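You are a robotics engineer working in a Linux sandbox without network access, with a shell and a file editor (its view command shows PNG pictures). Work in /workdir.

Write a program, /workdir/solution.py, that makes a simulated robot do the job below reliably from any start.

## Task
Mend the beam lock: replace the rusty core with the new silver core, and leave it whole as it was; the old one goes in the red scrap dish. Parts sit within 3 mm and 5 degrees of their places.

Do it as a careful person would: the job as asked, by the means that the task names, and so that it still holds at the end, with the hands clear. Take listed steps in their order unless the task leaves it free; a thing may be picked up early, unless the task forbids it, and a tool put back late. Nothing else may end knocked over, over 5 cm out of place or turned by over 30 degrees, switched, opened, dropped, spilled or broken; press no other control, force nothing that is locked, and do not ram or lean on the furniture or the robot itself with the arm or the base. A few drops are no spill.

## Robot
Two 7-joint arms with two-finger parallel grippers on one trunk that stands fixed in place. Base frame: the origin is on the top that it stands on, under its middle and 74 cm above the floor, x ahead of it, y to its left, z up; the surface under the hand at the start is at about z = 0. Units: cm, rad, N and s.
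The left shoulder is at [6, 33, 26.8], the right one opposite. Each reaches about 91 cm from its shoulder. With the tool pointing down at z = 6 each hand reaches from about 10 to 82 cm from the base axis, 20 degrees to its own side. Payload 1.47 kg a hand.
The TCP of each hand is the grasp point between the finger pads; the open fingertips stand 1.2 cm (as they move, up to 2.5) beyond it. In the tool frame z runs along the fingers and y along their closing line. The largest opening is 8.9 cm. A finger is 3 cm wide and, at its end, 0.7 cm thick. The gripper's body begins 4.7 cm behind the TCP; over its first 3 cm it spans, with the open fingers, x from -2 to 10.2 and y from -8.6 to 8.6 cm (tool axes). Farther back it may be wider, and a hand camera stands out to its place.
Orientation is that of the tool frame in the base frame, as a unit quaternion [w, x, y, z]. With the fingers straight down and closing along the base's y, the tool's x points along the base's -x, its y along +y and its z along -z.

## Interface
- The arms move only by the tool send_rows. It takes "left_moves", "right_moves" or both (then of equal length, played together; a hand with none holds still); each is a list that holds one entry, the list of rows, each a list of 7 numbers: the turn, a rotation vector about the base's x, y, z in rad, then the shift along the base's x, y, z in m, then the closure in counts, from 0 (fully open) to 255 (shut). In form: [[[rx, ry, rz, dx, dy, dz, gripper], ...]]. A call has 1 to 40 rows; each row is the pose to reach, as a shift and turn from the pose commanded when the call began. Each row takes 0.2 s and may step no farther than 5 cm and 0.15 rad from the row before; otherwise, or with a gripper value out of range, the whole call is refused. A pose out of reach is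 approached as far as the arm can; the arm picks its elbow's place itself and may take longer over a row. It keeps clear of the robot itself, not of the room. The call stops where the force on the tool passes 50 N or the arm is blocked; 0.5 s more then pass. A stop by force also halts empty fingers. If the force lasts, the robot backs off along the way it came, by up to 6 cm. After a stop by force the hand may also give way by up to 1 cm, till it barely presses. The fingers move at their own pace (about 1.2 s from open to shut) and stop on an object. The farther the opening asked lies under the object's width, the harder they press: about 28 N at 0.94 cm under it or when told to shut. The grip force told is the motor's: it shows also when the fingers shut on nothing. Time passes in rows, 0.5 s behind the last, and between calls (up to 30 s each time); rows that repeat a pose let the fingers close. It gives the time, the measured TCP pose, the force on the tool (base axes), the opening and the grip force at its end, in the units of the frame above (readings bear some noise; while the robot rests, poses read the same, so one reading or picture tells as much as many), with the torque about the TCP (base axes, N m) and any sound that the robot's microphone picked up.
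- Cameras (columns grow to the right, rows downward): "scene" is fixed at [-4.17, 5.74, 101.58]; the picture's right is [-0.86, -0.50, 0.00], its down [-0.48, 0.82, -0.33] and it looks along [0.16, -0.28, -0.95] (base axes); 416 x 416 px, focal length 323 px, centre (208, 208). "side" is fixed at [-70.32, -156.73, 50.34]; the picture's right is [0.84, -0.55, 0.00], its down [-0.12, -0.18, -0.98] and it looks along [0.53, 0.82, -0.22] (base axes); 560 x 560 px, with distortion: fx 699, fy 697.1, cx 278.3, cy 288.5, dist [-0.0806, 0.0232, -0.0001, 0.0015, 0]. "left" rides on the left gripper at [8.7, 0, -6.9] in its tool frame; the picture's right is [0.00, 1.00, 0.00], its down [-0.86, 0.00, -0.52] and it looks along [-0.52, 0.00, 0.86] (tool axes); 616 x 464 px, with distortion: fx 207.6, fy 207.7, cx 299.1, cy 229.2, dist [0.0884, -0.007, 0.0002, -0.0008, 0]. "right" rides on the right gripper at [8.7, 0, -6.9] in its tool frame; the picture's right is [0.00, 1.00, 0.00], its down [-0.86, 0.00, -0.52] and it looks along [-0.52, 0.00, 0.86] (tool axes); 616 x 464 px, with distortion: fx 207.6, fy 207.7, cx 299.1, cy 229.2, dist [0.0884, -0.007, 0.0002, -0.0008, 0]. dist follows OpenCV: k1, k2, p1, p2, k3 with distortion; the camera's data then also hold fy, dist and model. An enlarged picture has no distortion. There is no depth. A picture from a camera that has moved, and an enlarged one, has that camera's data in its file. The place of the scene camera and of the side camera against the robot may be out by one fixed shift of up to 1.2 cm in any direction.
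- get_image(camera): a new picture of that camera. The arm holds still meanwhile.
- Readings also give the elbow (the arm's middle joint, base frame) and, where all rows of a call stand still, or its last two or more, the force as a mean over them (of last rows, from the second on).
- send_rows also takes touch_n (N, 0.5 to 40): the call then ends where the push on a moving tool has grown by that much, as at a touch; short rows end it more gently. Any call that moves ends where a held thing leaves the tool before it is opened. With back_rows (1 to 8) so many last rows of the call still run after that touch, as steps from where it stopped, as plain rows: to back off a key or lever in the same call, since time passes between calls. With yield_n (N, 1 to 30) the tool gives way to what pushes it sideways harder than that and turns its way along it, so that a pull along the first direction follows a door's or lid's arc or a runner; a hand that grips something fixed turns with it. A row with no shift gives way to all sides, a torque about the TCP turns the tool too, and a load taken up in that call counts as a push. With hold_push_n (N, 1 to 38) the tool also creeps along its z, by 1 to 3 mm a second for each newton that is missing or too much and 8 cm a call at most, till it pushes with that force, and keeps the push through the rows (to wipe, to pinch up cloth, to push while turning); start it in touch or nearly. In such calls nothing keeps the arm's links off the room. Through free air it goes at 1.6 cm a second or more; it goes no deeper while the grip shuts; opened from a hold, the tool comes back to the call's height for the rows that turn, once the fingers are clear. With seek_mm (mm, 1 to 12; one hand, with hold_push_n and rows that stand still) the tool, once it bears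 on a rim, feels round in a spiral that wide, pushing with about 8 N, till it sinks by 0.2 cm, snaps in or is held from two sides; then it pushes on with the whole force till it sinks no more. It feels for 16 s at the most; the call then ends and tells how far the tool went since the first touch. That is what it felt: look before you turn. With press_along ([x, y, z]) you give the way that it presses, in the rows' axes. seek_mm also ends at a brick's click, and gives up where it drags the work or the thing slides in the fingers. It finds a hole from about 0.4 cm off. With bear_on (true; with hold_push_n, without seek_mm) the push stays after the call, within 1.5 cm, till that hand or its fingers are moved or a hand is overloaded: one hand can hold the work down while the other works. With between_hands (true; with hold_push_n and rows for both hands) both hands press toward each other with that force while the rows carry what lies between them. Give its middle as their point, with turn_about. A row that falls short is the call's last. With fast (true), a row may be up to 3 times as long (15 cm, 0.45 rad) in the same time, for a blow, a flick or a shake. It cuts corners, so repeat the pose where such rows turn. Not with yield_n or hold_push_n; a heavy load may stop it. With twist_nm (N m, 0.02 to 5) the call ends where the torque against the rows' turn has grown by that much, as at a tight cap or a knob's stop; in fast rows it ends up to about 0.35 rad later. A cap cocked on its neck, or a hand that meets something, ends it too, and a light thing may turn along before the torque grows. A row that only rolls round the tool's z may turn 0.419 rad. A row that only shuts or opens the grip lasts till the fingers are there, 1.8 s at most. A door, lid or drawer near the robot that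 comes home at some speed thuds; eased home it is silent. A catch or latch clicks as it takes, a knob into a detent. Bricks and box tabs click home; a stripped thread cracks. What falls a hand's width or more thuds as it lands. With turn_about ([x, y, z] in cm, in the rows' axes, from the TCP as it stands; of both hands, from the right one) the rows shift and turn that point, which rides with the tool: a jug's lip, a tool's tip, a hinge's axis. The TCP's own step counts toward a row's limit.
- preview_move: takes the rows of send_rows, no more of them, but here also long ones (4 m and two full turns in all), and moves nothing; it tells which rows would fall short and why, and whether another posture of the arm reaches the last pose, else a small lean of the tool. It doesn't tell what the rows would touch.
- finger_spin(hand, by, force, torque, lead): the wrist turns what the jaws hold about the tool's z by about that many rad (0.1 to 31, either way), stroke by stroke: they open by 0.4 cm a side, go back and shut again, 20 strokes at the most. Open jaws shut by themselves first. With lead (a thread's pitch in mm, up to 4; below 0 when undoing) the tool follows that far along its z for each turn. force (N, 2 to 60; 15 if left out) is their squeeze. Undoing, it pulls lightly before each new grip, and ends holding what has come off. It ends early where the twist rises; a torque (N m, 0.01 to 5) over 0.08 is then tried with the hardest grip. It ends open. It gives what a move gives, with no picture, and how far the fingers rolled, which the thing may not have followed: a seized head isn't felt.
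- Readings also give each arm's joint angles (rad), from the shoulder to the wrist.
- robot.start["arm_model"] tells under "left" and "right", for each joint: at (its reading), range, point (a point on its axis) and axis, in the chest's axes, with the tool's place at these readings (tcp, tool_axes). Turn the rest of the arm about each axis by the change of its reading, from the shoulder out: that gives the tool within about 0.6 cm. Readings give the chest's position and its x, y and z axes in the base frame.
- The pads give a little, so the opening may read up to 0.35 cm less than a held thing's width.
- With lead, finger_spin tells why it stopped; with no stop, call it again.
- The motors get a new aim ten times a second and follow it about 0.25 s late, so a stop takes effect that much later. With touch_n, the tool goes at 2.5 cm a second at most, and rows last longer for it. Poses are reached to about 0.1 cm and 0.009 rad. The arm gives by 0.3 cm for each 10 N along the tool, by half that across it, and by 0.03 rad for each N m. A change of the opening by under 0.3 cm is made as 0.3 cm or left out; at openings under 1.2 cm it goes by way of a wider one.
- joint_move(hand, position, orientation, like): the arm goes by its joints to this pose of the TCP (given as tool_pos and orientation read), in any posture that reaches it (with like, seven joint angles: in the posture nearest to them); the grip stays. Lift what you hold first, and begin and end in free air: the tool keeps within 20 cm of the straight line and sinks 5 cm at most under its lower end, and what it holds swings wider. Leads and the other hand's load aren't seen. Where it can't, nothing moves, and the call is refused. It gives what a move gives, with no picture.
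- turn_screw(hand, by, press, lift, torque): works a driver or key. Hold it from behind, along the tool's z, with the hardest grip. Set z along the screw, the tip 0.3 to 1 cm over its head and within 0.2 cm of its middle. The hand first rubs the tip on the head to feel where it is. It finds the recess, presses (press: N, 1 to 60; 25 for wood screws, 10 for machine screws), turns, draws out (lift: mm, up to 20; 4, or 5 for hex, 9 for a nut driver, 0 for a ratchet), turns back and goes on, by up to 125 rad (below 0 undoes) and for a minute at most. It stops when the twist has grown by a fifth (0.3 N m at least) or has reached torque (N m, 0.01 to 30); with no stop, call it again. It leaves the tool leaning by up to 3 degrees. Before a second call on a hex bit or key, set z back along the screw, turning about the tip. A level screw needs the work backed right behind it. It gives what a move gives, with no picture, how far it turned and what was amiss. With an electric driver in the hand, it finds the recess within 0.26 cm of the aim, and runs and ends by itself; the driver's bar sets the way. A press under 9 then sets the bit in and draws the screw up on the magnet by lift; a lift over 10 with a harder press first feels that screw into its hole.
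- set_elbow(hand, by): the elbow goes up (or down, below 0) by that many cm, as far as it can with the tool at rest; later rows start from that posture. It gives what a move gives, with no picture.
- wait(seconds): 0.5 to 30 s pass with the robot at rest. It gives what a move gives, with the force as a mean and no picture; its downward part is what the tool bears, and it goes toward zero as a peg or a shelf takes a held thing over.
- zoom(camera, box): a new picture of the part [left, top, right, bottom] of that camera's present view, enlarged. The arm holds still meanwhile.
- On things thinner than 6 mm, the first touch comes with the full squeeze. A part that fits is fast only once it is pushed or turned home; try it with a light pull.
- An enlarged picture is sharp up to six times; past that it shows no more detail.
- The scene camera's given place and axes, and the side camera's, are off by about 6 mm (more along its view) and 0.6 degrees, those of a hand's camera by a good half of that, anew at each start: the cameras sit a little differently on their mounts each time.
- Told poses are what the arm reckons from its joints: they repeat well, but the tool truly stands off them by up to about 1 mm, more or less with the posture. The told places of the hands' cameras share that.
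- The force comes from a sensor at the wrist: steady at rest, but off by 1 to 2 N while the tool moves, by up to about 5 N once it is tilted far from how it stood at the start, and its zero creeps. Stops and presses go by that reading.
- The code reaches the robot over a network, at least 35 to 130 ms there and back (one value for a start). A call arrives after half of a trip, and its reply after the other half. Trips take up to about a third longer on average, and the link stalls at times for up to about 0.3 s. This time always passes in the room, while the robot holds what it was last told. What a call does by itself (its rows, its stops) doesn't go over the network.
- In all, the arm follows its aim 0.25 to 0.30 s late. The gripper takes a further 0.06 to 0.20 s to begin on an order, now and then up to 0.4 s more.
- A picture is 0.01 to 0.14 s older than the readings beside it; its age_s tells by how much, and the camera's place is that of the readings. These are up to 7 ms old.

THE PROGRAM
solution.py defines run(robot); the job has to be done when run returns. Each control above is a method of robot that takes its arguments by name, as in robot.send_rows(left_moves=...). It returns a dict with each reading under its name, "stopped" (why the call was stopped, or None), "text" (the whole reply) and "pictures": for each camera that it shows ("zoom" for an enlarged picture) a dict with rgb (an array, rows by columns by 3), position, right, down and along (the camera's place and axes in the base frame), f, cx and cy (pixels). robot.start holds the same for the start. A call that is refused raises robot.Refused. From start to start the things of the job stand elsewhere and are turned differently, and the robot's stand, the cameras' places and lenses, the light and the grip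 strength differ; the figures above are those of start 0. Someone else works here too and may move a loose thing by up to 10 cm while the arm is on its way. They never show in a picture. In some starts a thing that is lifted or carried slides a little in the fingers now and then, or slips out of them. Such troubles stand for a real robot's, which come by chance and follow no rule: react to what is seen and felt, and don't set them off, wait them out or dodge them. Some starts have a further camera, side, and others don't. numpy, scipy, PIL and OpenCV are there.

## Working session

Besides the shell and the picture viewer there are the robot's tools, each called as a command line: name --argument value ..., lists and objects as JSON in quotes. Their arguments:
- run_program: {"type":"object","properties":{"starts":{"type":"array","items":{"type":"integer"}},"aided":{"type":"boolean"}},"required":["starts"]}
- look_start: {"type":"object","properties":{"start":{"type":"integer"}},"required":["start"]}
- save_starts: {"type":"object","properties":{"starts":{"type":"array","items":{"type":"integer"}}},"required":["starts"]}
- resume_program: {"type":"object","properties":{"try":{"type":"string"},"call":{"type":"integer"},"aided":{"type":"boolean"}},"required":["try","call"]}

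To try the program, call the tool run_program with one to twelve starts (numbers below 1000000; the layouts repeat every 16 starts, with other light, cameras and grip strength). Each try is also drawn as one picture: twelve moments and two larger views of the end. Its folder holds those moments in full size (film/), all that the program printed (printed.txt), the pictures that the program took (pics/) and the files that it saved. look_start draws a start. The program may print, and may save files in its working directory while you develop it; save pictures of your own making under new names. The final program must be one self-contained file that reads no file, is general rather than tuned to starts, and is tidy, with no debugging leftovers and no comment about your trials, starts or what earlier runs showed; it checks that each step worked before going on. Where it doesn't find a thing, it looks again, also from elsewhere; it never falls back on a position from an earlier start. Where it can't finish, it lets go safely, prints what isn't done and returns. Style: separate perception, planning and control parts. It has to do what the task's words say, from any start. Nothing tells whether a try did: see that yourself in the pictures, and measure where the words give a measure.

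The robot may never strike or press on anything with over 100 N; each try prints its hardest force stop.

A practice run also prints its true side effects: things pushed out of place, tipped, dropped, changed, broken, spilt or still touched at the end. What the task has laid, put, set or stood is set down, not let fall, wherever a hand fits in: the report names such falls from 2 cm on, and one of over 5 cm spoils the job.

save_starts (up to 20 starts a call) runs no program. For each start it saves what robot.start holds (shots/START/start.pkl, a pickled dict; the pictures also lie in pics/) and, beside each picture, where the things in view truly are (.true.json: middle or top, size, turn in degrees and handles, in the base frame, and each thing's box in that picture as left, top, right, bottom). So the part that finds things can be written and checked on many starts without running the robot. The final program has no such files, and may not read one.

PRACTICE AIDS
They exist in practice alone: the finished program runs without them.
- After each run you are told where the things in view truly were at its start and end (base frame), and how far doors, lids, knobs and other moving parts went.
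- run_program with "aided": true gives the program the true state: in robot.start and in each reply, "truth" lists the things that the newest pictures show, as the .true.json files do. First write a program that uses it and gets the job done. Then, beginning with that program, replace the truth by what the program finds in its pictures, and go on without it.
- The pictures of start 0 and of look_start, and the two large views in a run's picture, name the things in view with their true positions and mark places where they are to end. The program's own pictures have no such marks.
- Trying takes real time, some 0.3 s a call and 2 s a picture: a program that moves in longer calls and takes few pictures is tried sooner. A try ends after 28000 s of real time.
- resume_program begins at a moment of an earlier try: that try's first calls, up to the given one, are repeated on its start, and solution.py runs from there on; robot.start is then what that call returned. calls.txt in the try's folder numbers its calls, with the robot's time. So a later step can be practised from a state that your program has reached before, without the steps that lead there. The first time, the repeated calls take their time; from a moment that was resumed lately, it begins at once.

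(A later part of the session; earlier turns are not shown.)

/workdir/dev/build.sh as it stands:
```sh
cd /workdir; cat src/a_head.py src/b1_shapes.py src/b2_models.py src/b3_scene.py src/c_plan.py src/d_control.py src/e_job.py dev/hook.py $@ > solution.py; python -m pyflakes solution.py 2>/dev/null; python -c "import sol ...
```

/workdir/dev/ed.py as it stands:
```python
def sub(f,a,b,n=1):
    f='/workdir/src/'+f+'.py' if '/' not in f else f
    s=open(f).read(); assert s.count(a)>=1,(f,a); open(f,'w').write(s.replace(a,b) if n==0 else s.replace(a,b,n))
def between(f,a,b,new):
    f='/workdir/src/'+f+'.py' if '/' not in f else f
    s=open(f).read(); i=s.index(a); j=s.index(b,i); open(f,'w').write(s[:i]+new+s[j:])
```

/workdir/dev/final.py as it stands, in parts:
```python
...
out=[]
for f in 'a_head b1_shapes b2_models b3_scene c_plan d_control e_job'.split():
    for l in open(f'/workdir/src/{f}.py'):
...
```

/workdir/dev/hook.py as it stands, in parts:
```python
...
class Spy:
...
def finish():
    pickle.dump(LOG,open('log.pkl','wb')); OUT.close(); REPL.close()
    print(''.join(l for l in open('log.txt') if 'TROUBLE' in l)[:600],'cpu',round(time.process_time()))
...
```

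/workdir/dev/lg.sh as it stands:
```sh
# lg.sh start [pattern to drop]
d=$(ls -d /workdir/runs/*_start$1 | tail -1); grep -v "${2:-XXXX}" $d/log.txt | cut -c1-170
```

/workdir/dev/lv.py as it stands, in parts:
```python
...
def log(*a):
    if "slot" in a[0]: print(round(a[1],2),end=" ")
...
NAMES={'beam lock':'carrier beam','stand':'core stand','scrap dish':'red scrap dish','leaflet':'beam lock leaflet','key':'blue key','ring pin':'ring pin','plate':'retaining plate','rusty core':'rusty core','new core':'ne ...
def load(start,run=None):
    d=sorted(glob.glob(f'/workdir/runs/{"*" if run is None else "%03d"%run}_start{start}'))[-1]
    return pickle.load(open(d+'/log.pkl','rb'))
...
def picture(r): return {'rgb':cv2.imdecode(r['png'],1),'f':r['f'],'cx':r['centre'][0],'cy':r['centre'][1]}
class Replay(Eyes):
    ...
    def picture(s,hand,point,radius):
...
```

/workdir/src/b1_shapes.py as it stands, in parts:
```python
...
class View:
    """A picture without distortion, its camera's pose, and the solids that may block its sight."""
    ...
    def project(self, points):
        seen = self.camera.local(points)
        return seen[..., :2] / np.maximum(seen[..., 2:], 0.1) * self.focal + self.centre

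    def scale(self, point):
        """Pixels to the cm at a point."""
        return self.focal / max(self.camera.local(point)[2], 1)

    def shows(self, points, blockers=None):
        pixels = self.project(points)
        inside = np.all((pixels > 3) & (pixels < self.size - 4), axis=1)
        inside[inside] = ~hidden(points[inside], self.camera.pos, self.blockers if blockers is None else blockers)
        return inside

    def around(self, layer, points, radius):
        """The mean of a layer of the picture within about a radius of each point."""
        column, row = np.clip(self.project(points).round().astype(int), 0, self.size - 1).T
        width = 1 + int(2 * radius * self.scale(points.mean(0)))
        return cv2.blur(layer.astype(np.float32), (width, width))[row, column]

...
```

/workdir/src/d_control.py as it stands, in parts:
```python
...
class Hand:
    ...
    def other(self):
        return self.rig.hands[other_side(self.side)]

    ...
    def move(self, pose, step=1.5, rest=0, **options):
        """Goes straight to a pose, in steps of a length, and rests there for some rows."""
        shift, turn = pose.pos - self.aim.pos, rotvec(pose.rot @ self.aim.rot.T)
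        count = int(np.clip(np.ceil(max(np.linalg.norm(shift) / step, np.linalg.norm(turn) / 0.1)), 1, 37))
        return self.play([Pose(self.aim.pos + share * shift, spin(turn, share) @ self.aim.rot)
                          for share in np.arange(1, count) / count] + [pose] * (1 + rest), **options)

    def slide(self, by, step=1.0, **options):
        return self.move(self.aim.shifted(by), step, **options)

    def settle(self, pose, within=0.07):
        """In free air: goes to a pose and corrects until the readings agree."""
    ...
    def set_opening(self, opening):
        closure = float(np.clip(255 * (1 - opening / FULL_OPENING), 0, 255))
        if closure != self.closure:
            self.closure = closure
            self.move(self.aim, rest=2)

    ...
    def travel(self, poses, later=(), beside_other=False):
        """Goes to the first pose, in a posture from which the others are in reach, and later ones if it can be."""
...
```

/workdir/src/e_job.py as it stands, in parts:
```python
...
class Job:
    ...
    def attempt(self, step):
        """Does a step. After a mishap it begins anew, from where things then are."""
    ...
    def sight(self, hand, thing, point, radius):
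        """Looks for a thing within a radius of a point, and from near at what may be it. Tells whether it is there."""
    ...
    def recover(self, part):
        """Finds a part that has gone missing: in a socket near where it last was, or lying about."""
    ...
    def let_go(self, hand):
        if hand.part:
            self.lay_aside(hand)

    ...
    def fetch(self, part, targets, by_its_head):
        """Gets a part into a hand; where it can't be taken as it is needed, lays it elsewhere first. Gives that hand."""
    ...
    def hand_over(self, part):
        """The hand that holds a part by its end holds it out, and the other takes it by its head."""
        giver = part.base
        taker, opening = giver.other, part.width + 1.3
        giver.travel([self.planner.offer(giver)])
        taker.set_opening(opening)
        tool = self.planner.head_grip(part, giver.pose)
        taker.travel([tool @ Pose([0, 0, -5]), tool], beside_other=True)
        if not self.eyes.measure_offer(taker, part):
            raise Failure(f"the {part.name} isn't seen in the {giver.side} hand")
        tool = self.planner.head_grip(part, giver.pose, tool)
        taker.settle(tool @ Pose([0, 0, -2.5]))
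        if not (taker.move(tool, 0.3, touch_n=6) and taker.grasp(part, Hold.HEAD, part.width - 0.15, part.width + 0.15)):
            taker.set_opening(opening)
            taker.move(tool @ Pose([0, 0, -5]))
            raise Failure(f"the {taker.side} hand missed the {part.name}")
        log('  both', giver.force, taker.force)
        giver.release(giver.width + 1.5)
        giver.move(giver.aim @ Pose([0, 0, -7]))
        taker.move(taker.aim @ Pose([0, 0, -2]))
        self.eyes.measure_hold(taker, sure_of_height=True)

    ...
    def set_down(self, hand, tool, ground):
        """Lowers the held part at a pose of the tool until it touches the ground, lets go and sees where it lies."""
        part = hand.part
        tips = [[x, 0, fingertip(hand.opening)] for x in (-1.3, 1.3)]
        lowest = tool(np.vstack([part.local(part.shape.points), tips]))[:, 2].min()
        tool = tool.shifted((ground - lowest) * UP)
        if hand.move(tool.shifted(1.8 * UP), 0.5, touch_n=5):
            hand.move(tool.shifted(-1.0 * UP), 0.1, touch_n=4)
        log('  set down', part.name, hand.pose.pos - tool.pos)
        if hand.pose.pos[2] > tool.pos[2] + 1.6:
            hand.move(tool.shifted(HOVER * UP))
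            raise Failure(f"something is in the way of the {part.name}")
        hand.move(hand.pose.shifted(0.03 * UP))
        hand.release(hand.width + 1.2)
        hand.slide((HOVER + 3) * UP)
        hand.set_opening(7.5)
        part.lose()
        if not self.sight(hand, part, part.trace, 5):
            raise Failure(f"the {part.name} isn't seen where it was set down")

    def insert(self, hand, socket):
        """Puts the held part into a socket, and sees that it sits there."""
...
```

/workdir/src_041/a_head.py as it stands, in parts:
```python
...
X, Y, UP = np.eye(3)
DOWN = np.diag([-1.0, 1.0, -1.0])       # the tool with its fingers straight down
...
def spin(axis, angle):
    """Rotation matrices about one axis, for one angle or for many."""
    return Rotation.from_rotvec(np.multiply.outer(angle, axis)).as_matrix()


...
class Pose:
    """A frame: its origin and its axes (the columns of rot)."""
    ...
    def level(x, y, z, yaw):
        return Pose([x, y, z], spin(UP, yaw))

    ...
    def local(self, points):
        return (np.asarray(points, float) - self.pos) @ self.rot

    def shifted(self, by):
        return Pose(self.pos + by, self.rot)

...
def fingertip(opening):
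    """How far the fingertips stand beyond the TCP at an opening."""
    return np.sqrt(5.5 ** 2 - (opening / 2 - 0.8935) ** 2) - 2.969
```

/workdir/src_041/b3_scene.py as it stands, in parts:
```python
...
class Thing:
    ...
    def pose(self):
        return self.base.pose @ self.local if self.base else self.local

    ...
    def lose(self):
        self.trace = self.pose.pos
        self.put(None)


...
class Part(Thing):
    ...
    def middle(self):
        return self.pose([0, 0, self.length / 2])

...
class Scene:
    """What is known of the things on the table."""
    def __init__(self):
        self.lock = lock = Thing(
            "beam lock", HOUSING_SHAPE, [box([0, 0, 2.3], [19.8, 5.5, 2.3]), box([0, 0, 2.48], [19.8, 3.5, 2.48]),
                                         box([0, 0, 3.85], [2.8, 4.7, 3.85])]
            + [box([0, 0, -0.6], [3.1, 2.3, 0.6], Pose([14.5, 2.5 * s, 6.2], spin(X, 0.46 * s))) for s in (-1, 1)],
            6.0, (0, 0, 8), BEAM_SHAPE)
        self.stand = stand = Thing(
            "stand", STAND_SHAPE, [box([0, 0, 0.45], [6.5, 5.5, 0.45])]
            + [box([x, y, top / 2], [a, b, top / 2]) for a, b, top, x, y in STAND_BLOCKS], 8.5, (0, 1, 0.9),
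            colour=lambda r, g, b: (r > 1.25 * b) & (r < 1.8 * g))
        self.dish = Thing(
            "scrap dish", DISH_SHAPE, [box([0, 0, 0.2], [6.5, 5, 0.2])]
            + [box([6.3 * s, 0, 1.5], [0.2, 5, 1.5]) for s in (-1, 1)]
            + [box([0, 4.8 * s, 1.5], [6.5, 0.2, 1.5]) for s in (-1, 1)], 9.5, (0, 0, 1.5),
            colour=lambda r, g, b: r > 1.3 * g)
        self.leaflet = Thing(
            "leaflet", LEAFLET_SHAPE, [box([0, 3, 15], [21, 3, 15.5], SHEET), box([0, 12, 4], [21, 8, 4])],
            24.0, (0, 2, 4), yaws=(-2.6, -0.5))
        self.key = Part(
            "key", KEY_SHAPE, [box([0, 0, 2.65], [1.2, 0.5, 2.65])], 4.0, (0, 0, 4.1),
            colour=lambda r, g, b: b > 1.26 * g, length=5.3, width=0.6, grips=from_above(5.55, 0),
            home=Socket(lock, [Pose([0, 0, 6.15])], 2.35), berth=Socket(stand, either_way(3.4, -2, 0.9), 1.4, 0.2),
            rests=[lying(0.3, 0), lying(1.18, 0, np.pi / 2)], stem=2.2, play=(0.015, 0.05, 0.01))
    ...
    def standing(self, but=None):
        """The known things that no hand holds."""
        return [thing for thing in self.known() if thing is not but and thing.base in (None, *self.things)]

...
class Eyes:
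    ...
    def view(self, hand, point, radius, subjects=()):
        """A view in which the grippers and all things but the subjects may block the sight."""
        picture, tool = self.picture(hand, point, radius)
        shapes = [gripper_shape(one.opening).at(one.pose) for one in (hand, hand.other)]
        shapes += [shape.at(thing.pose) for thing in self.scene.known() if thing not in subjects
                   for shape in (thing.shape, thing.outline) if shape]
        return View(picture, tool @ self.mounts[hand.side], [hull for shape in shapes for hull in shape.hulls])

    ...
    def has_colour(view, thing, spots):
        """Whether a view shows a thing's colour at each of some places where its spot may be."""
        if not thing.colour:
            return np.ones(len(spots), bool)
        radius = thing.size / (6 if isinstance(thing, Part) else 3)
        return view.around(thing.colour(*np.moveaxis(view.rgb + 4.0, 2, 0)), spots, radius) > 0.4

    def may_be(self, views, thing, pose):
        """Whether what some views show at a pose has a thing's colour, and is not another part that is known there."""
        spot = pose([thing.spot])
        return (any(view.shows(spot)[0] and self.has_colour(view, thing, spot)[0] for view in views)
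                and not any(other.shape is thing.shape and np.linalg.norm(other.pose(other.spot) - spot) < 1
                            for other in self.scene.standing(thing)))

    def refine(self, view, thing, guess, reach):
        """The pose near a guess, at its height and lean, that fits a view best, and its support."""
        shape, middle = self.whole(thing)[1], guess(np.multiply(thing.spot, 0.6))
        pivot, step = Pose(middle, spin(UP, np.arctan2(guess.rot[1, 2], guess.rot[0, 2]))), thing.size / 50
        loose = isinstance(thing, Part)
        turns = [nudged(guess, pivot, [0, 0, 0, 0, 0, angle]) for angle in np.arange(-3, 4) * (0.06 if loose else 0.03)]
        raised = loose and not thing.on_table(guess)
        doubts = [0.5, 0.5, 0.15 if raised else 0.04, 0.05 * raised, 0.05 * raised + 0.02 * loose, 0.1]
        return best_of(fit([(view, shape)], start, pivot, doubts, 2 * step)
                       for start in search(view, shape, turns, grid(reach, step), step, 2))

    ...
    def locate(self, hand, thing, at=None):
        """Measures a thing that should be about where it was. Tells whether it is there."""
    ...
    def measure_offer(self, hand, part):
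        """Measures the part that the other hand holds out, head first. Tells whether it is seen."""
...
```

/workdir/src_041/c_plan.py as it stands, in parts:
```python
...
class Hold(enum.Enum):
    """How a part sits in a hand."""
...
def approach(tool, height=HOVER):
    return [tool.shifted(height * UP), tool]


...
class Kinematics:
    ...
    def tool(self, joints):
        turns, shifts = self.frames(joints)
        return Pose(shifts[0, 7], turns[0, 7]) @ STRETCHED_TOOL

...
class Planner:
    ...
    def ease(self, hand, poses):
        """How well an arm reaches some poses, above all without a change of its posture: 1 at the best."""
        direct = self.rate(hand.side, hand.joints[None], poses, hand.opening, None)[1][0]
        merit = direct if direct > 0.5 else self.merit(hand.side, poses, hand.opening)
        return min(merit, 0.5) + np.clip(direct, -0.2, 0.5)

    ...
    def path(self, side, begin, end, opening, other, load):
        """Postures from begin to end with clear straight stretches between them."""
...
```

View /workdir/runs/042_start300/film.png

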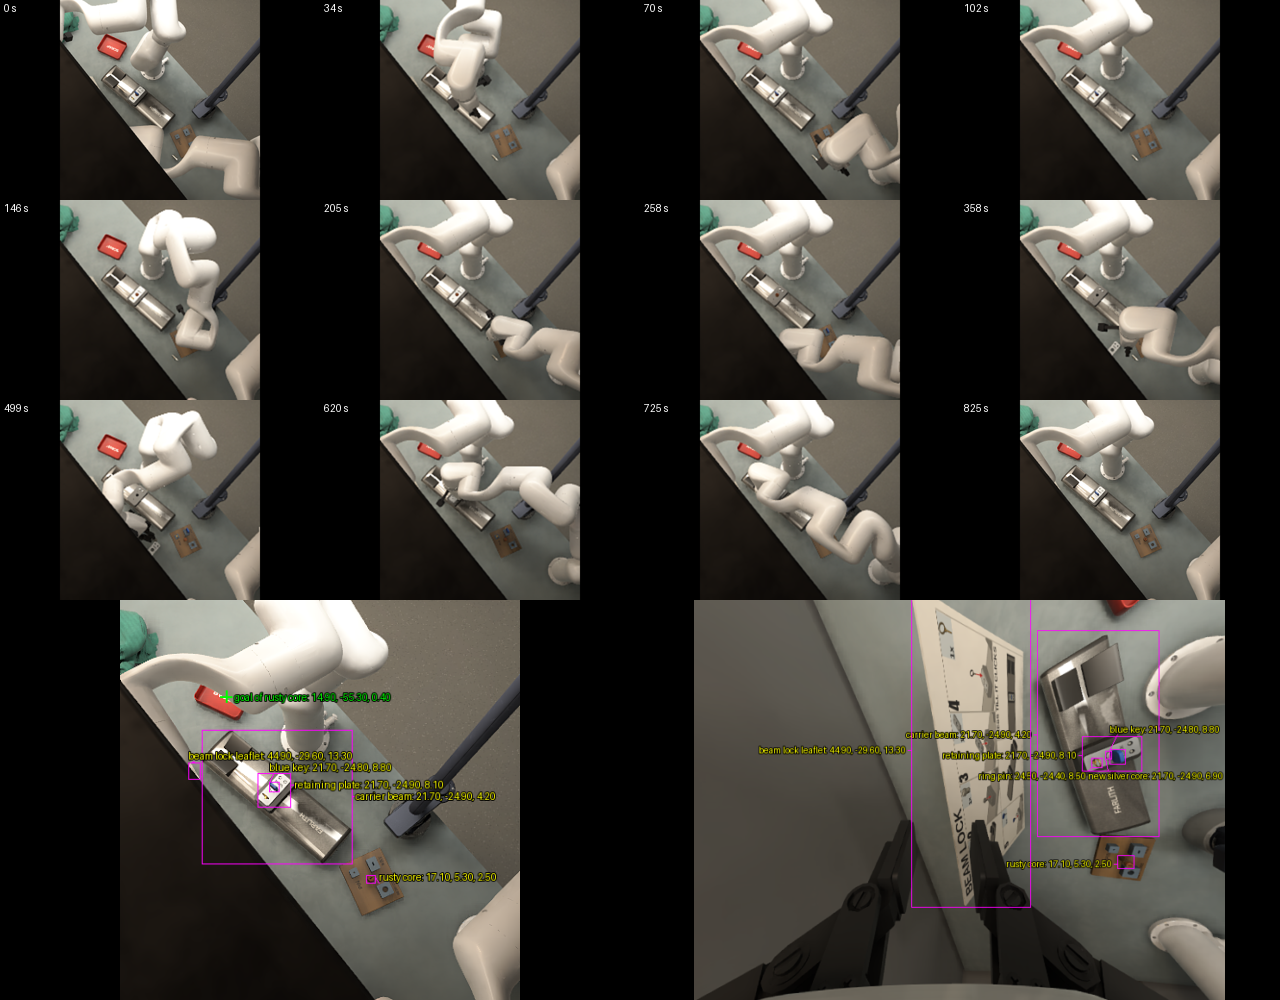

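```bash
cd /workdir/runs/042_start300; ls . | head -20; ls pics | wc -l; head -5 calls.txt; grep -n -i "zoom" calls.txt | awk '{print $1,$2,$3,$4,$5}' | tr '\n' ';' | cut -c1-3500; cat ../../dev/pp.py
```

```text
calls.txt
film
film.png
pics
printed.txt
solution.py
188
1 1.4 s send_rows
2 2.7 s send_rows
3 4.0 s joint_move
4 5.3 s joint_move
5 6.4 s joint_move
20:20 26.8 s zoom ;21:21 26.9 s zoom ;23:23 28.9 s zoom ;24:24 29.1 s zoom ;26:26 31.1 s zoom ;29:29 34.6 s zoom ;30:30 40.2 s zoom ;31:31 41.3 s zoom ;32:32 42.2 s zoom ;33:33 42.8 s zoom ;34:34 44.2 s zoom ;35:35 44.7 s zoom ;36:36 45.0 s zoom ;50:50 63.2 s zoom ;51:51 63.3 s zoom ;53:53 65.2 s zoom ;54:54 65.3 s zoom ;56:56 67.3 s zoom ;71:71 85.7 s zoom ;72:72 86.9 s zoom ;93:93 115.2 s zoom ;103:103 133.2 s zoom ;104:104 133.8 s zoom ;117:117 153.4 s zoom ;118:118 153.9 s zoom ;135:135 179.9 s zoom ;144:144 195.5 s zoom ;145:145 196.0 s zoom ;155:155 212.5 s zoom ;156:156 213.1 s zoom ;161:161 221.9 s zoom ;171:171 238.5 s zoom ;178:178 253.4 s zoom ;179:179 254.5 s zoom ;184:184 263.4 s zoom ;195:195 280.4 s zoom ;201:201 287.4 s zoom ;202:202 287.8 s zoom ;208:208 295.5 s zoom ;215:215 309.2 s zoom ;216:216 310.4 s zoom ;217:217 310.9 s zoom ;224:224 319.3 s zoom ;228:228 324.0 s zoom ;232:232 339.9 s zoom ;240:240 348.5 s zoom ;244:244 352.3 s zoom ;245:245 352.7 s zoom ;250:250 361.2 s zoom ;251:251 361.6 s zoom ;258:258 371.5 s zoom ;266:266 382.9 s zoom ;273:273 398.3 s zoom ;274:274 399.0 s zoom ;279:279 408.2 s zoom ;289:289 425.8 s zoom ;290:290 426.8 s zoom ;291:291 427.3 s zoom ;292:292 431.2 s zoom ;302:302 451.7 s zoom ;318:318 476.3 s zoom ;328:328 490.4 s zoom ;348:348 516.3 s zoom ;349:349 516.8 s zoom ;366:366 540.8 s zoom ;367:367 541.4 s zoom ;381:381 563.5 s zoom ;391:391 580.3 s zoom ;392:392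 580.8 s zoom ;447:447 642.7 s zoom ;448:448 643.3 s zoom ;455:455 652.5 s zoom ;456:456 653.0 s zoom ;466:466 671.5 s zoom ;467:467 672.0 s zoom ;472:472 680.7 s zoom ;473:473 681.2 s zoom ;479:479 692.6 s zoom ;483:483 698.4 s zoom ;484:484 699.0 s zoom ;496:496 713.6 s zoom ;526:526 747.7 s zoom ;527:527 748.3 s zoom ;535:535 757.3 s zoom ;536:536 757.8 s zoom ;542:542 769.1 s zoom ;547:547 777.7 s zoom ;548:548 778.3 s zoom ;577:577 812.2 s zoom ;578:578 812.8 s zoom ;
import sys,glob,cv2,numpy as np
d=sys.argv[1]; fs=sorted(f for f in glob.glob(f'/workdir/runs/{d}/pics/*zoom*.png')); off=int(sys.argv[2])
ims=[]
for a in sys.argv[3:]:
    im=cv2.resize(cv2.imread(fs[int(a)+off]),(520,392),interpolation=cv2.INTER_AREA); cv2.putText(im,a,(4,14),0,0.5,(0,255,255),1); ims.append(im)
while len(ims)%3: ims.append(np.zeros_like(ims[0]))
cv2.imwrite('/workdir/dev/m.png',np.vstack([np.hstack(ims[i:i+3]) for i in range(0,len(ims),3)])); print(len(fs))
```

```bash
cd /workdir; ls runs/042_start300/pics | grep zoom | grep png | sed -n '1,22p' | tr '\n' ' '; python dev/pp.py 042_start300 0 5 6 7 8 9 10 11 12 37
```

```text
024_zoom.png 025_zoom.png 028_zoom.png 029_zoom.png 031_zoom.png 035_zoom.png 036_zoom.png 038_zoom.png 039_zoom.png 040_zoom.png 041_zoom.png 042_zoom.png 043_zoom.png 060_zoom.png 061_zoom.png 064_zoom.png 065_zoom.png 067_zoom.png 086_zoom.png 087_zoom.png 113_zoom.png 125_zoom.png 90
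```

View /workdir/dev/m.png

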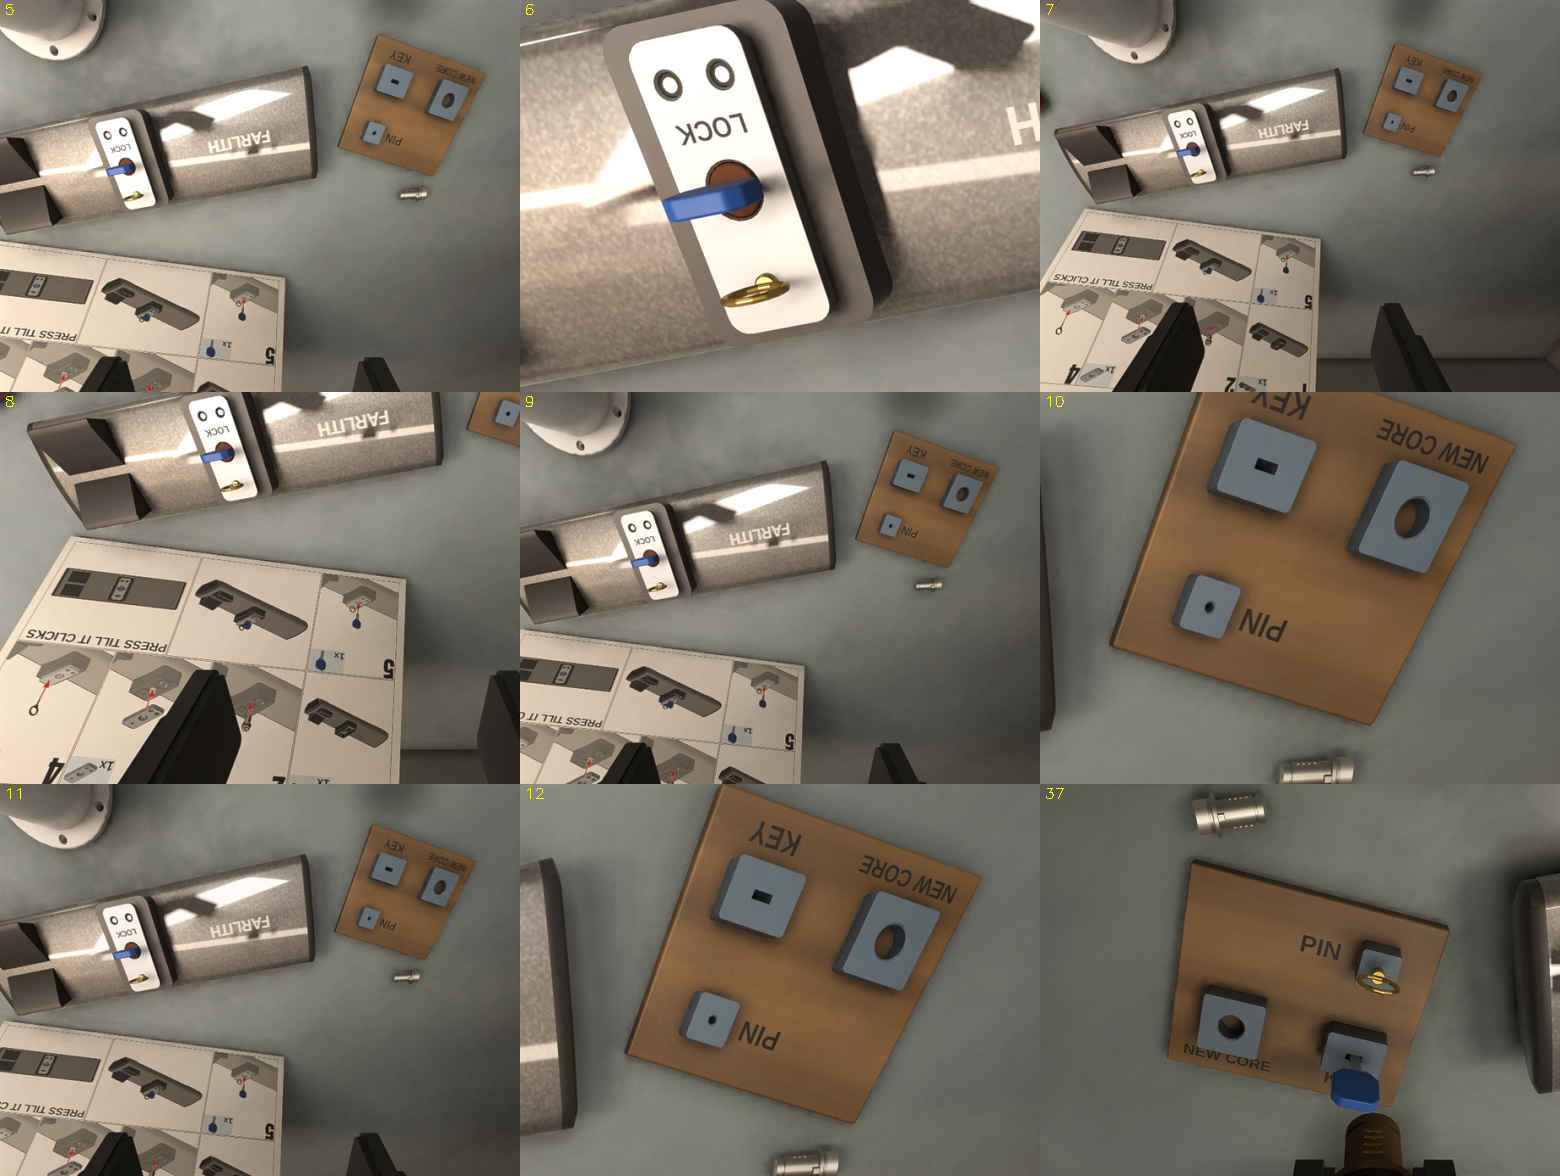

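```bash
cd /workdir/dev; cat > /tmp/c1.py <<'EOF'
import sys; sys.path.insert(0,'/workdir/dev')
from lv import *
import collections
res=collections.defaultdict(list)
tests={'old':lambda r,g,b:r>1.3*g,'rb1.0':lambda r,g,b:(r>1.3*g)&(r*b>1.0*g*g),'rb1.1':lambda r,g,b:(r>1.3*g)&(r*b>1.1*g*g),'rb1.2':lambda r,g,b:(r>1.3*g)&(r*b>1.2*g*g),'stand':lambda r, g, b: (r > 1.25 * b) & (r < 1.8 * g),'stand2':lambda r, g, b: (r > 1.25 * b) & (r*b<1.1*g*g)}
seen=set()
for f in sorted(glob.glob('/workdir/runs/0[2-4]*/log.pkl'))[::-1]:
    s=f.split('start')[1].split('/')[0]
    if s in seen: continue
    try: L=pickle.load(open(f,'rb'))
    except Exception: continue
    seen.add(s)
    for r in L:
        for n in r['notes']:
            if n['name'] in('scrap dish','stand') and n['pose'] is not None and n['support']>0.6 and n['tag'].startswith('discover'):
                t=r['truth'].get(NAMES[n['name']])
                if not t or np.linalg.norm(n['pose'][0][:2]-np.array(t['centre'][:2]))>1: continue
                v=View(picture(r),Pose(*r['camera'])); th=Scene().dish if n['name']=='scrap dish' else Scene().stand
                spot=Pose(*n['pose'])([th.spot]); R,G,B=np.moveaxis(v.rgb+4.0,2,0)
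                c=v.project(spot)[0].astype(int); w=int(3*v.scale(spot[0])); sl=np.s_[max(c[1]-w,0):c[1]+w,max(c[0]-w,0):c[0]+w]
                res[n['name']].append([float(v.around(k(R,G,B),spot,th.size/3)[0]) for k in tests.values()]+[np.median((R/G)[sl]),np.median((R*B/G/G)[sl]),int(s)])
print(list(tests))
for k,a in res.items():
    a=np.array(a); print(k,len(a)); print(np.percentile(a[:,:-1],[0,5,50,95,100],axis=0))
EOF
python /tmp/c1.py
```

```text
['old', 'rb1.0', 'rb1.1', 'rb1.2', 'stand', 'stand2']
stand 98
[[0.   0.   0.   0.   0.82 0.82 1.12 0.86]
 [0.   0.   0.   0.   0.83 0.83 1.19 0.88]
 [0.04 0.   0.   0.   0.87 0.87 1.27 0.91]
 [0.8  0.   0.   0.   0.93 0.93 1.35 0.93]
 [0.8  0.01 0.   0.   0.96 0.96 1.36 0.95]]
scrap dish 51
[[0.85 0.85 0.85 0.85 0.03 0.   1.58 1.52]
 [0.86 0.86 0.86 0.86 0.03 0.   1.69 1.54]
 [0.88 0.88 0.88 0.88 0.07 0.   1.88 1.8 ]
 [0.9  0.9  0.9  0.89 0.71 0.   2.08 1.91]
 [0.9  0.9  0.9  0.9  0.87 0.   2.15 1.94]]
```

```bash
cd /workdir; cat > /tmp/e2.py <<'EOF'
import sys; sys.path.insert(0,'/workdir/dev')
from ed import *
sub('b3_scene',"colour=lambda r, g, b: (r > 1.25 * b) & (r < 1.8 * g))","colour=lambda r, g, b: (r > 1.25 * b) & (r * b < 1.2 * g * g))")
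sub('b3_scene',"colour=lambda r, g, b: r > 1.3 * g)","colour=lambda r, g, b: (r > 1.3 * g) & (r * b > 1.2 * g * g))")
between('b3_scene',"    def may_be(self","    def refine(",'''    def may_be(self, views, thing, pose):
        """Whether what some views show at a pose has a thing's colour, and is not another thing that is known there."""
        spot, loose = pose([thing.spot]), isinstance(thing, Part)
        alike = [other for other in self.scene.standing(thing)
                 if (other.shape is thing.shape if loose else not isinstance(other, Part))]
        return (any(view.shows(spot)[0] and self.has_colour(view, thing, spot)[0] for view in views)
                and all(np.linalg.norm(other.pose(other.spot) - spot) > (1 if loose else 8) for other in alike))

''')
sub('e_job','''        if not self.eyes.measure_offer(taker, part):
            raise''','''        giver.hold = Hold.BODY      # if this fails, the part is to be set down and taken anew
        if not self.eyes.measure_offer(taker, part):
            raise''')
sub('e_job',"if hand.pose.pos[2] > tool.pos[2] + 1.6:","if hand.pose.pos[2] > tool.pos[2] + 1.6 + 0.3 * self.mishaps:      # the part may have slid down in the fingers")
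EOF
python /tmp/e2.py; cat dev/exp_u.py | head -50
```

```text
def run(robot):
    robot=Spy(robot); job=Job(robot); sc=job.scene; job.attempt(job.survey); L=sc.lock.pose
    def shot(hand,point,r,name): cv2.imwrite(name+'.png',job.eyes.view(hand,point,r).rgb[...,::-1])
    try:
        for name,at,cam in (('end',[-19.8,4,0.5],[-29,7,3.2]),('side',[-15,5.4,0.5],[-18,14,3.2])):
            best=None
            for hand in job.hands.values():
                d=unit((L(cam)-L(at))*[1,1,0]); 
                for lean in (0.75,0.6):
                    rot=spin(UP,np.arctan2(d[1],d[0])+np.pi)@DOWN@spin(Y,-lean)
                    if (rot@Eyes.MOUNT.pos)[2]>(spin(UP,np.arctan2(d[1],d[0])+np.pi)@DOWN@spin(Y,lean)@Eyes.MOUNT.pos)[2]: rot=spin(UP,np.arctan2(d[1],d[0])+np.pi)@DOWN@spin(Y,lean)
                    tool=Pose(L(cam)+[0,0,0]+5*d-rot@Eyes.MOUNT.pos,rot); tool=tool.shifted((3.5-tool.pos[2])*UP)
                    e=job.planner.ease(hand,approach(tool))
                    if not best or e>best[0]: best=(e,hand,tool)
            e,hand,tool=best; hand.set_opening(8); hand.travel(approach(tool)); hand.move(tool,0.5,touch_n=5); print(e,L.local((hand.pose@Eyes.MOUNT).pos)); shot(hand,L(at),5,name); hand.slide(10*UP)
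    finally: finish()
```

```bash
cd /workdir; cat > dev/exp_drag.py <<'EOF'

def run(robot):
    robot=Spy(robot); job=Job(robot); sc=job.scene
    try:
        job.attempt(job.survey)
        for part in (sc.key,sc.pin,sc.plate,sc.old_core):
            hand=job.fetch(part,[],False); job.attempt(lambda: job.let_go(hand))
            if part.pose is None: job.recover(part)
            axis=part.pose.rot[:,2 if part.stem else 1]
            for turn,push in ((0,3),(np.pi/2,3),(np.pi,6)) if part.stem else ((0,3),):
                axis=part.pose.rot[:,2 if part.stem else 1]
                frame=Pose.level(*part.middle[:2],0,np.arctan2(axis[1],axis[0])+turn)
                pts=frame.local(part.pose((part.outline or part.shape).points)); front=pts[:,0].max()
                zone=pts[pts[:,0]>front-0.7]; top=zone[zone[:,2].argmax()]
                tools=[frame@Pose([front,top[1],top[2]+fingertip(0)],spin(UP,q)@DOWN) for q in(np.pi/2,-np.pi/2)]
                hand,tool=max(((h,t) for h in job.hands.values() for t in tools),key=lambda e:job.planner.ease(e[0],approach(e[1])))
                hand.set_opening(2.2); hand.travel(approach(tool)); job.eyes.locate(hand,part); before=dict(TRUTH[NAMES[part.name]])
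                hand.set_opening(0); hand.settle(tool.shifted(1.5*UP)); z=hand.force
                hand.move(tool.shifted(-0.5*UP),0.2,touch_n=3); p0=hand.pose
                log('touch',part.name,turn,hand.pose.pos[2]-tool.pos[2],hand.force-z,hand.stopped)
                hand.slide(2.5*frame.rot[:,0],0.3,hold_push_n=push)
                log('dragged',frame.local(hand.pose.pos)-frame.local(p0.pos),hand.force-z,hand.stopped)
                hand.move(hand.pose.shifted(9*UP)); hand.set_opening(7.5); part.lose(); job.sight(hand,part,part.trace,6) or job.recover(part)
                after=TRUTH[NAMES[part.name]]
                log('RESULT',part.name,turn,push,frame.local(after['centre'])-frame.local(before['centre']),after['yaw']-before['yaw'])
    finally: finish()
EOF
sh dev/build.sh dev/exp_drag.py
```

```text
(no output)
```

run_program --starts '[4]' --aided true

```text
start 4: the program ran to its end; ended at 644 s after 400 calls; force stops 0; side effects: none; picture: runs/043_start4/film.png
truly, at the start (base frame, cm): carrier beam middle [13.6, -2.7, 4.2], turned -84.0 degrees; new silver core middle [24.5, 26.8, 1.8], turned -15.0 degrees; retaining plate middle [13.6, -2.7, 8.1], turned -84.0 degrees; ring pin middle [16.4, -2.5, 8.5], turned -84.0 degrees; blue key middle [13.6, -2.7, 8.8], turned -84.0 degrees; scrap dish top [18.8, -36.3, 0.4], turned -77.0 degrees; beam lock leaflet middle [43.6, -1.8, 13.3], turned -75.0 degrees; core stand middle [20.9, 28.7, 1.2], turned -95.0 degrees
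truly, at the end (base frame, cm): 
  TROUBLE the plate left the fingers
 cpu 101
```

```bash
cd /workdir; sh dev/lg.sh 4 'discover\|letters\|by joints\|locate'
```

```text
   jm None [-0.31  0.    0.3  -0.    0.01 -0.   -0.01]
   jm None [-0.57 -0.01  0.58 -0.   -0.02  0.    0.01]
   jm None [-0.39 -0.    0.39 -0.   -0.01  0.    0.01]
  calibrated right 0.97 [ 0.41  0.1  -0.54]
  calibrated left 0.93 [-0.27 -0.22 -0.14]
   [11] resolve r new core 0.78 err [-0.03  0.05 -0.02] yaw -88.5 tilt 80.0/80
   [12] resolve r new core 0.78 err [-0.03  0.05 -0.02] yaw -88.5 tilt 80.0/80
   closing [ 0.02  0.   -0.01] None
   width 0.59
  pulled key left [-0.1  0.3 -1.2] 
  bare 0.0 14
   STOP 112 send_rows stopped in row 21 (left hand): the force on the tool changed by as much as was asked; the commanded pose now lies on the row's line, as far along as
  set down key [-0.03  0.08  0.  ]
   [17] resolve l key 0.66 err [ 0.03 -0.   -0.09] yaw -43.9 tilt 89.1/90
   [18] resolve l key 0.66 err [ 0.03 -0.   -0.09] yaw -43.9 tilt 89.1/90
   STOP 140 send_rows stopped in row 9 (left hand): the force on the tool changed by as much as was asked; the commanded pose now lies on the row's line, as far along as 
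touch key 0 0.03 [-0.2  0.4  0.2] stopped in row 9 (left hand): the force on the tool changed by as much as was asked; the commanded pose now lies on the row's line, as f
dragged [ 2.54  0.01 -1.1 ] [-0.1 -0.2  0. ] None
RESULT key 0 3 [0. 0. 0.] 0.0
   STOP 154 send_rows stopped in row 10 (left hand): the force on the tool changed by as much as was asked; the commanded pose now lies on the row's line, as far along as
touch key 1.57 0.02 [-0.2 -0.1  0.8] stopped in row 10 (left hand): the force on the tool changed by as much as was asked; the commanded pose now lies on the row's line, 
dragged [ 2.6  -0.04 -0.52] [ 0.3 -0.3  0.2] None
RESULT key 1.57 3 [ 0.91  0.01 -0.9 ] -89.0
   STOP 168 send_rows stopped in row 10 (left hand): the force on the tool changed by as much as was asked; the commanded pose now lies on the row's line, as far along as
touch key 3.14 -0.27 [-0.4  0.1  0.6] stopped in row 10 (left hand): the force on the tool changed by as much as was asked; the commanded pose now lies on the row's line,
dragged [ 2.44  0.03 -0.22] [-0.8  4.   7.5] None
   [28] resolve l key 0.64 err [-0.03  0.05  0.04] yaw 0.4 tilt 88.6/90
   [29] resolve l key 0.64 err [-0.03  0.05  0.04] yaw 0.4 tilt 88.6/90
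RESULT key 3.14 6 [0. 0. 0.] 0.0
   closing [ 0.01 -0.01  0.01] None
   width 0.23
  pulled ring pin left [-0.3  0.2 -3.3] 
  bare 0.0 31
   STOP 200 send_rows stopped in row 20 (left hand): the force on the tool changed by as much as was asked; the commanded pose now lies on the row's line, as far along as
  set down ring pin [ 0.02 -0.07  0.09]
   STOP 218 send_rows stopped in row 9 (left hand): the force on the tool changed by as much as was asked; the commanded pose now lies on the row's line, as far along as 
touch ring pin 0 0.07 [-0.1  0.3  1. ] stopped in row 9 (left hand): the force on the tool changed by as much as was asked; the commanded pose now lies on the row's line,
dragged [ 2.5  -0.01 -0.25] [-0.1  0.   0.3] None
RESULT ring pin 0 3 [0. 0. 0.] 0.0
   STOP 232 send_rows stopped in row 11 (left hand): the force on the tool changed by as much as was asked; the commanded pose now lies on the row's line, as far along as
touch ring pin 1.57 -0.11 [-0.5  0.3  0.8] stopped in row 11 (left hand): the force on the tool changed by as much as was asked; the commanded pose now lies on the row's 
dragged [ 2.54  0.08 -0.3 ] [-0.8 -0.1  0.2] None
RESULT ring pin 1.57 3 [-0.13 -0.06  0.  ] 2.0
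touch ring pin 3.14 -0.44 [-0.2 -0.2  0.2] None
dragged [ 2.16 -0.12 -0.32] [ 0.9 -3.7  5.9] None
RESULT ring pin 3.14 6 [ 0.09 -0.04  0.  ] -2.0
   closing [ 0.01 -0.01  0.05] None
   width 3.4
  pulled plate left [ 0.2 -0.4 -1.6] pop
   STOP 264 send_rows stopped in row 13 (left hand): the held thing left the tool; the commanded pose is now the measured one
   rows stopped in row 13 (left hand): the held thing left the tool; the commanded pose is now the measured one []
  TROUBLE the plate left the fingers
   jm None [-0.39  0.    0.38 -0.    0.    0.   -0.  ]
   STOP 291 send_rows stopped in row 10 (right hand): the force on the tool changed by as much as was asked; the commanded pose now lies on the row's line, as far along a
touch plate 0 -0.07 [-2.3 -0.3  6.8] stopped in row 10 (right hand): the force on the tool changed by as much as was asked; the commanded pose now lies on the row's line,
dragged [ 2.45  0.03 -0.31] [-0.1 -0.1  0. ] None
RESULT plate 0 3 [0. 0. 0.] 0.0
   closing [-0.   -0.02  0.02] None
   width 1.49
  pulled rusty core left [ 0.5 -0.8 -0.2] pop
  bare 0.0 50
   STOP 326 send_rows stopped in row 21 (left hand): the force on the tool changed by as much as was asked; the commanded pose now lies on the row's line, as far along as
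  set down rusty core [ 0.01 -0.06  0.06]
   STOP 354 send_rows stopped in row 11 (right hand): the force on the tool changed by as much as was asked; the commanded pose now lies on the row's line, as far along a
touch rusty core 0 -0.05 [ 0.4 -0.1  1. ] stopped in row 11 (right hand): the force on the tool changed by as much as was asked; the commanded pose now lies on the row's 
dragged [ 2.58  0.02 -0.63] [0.4 0.4 0.4] None
RESULT rusty core 0 3 [0. 0. 0.] 0.0
   STOP 369 send_rows stopped in row 11 (right hand): the force on the tool changed by as much as was asked; the commanded pose now lies on the row's line, as far along a
touch rusty core 1.57 -0.2 [0.  0.3 1.2] stopped in row 11 (right hand): the force on the tool changed by as much as was asked; the commanded pose now lies on the row's l
dragged [ 2.51 -0.05 -0.92] [-0.1  0.4 -0.1] None
RESULT rusty core 1.57 3 [0. 0. 0.] 0.0
   jm None [-0.34 -0.05  0.35  0.   -0.04  0.    0.04]
   STOP 395 send_rows stopped in row 11 (left hand): the force on the tool changed by as much as was asked; the commanded pose now lies on the row's line, as far along as
touch rusty core 3.14 -0.18 [-0.1  0.   0.7] stopped in row 11 (left hand): the force on the tool changed by as much as was asked; the commanded pose now lies on the row'
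dragged [ 2.47  0.06 -1.22] [-2.8  0.1  3.9] None
RESULT rusty core 3.14 6 [0. 0. 0.] 0.0
```

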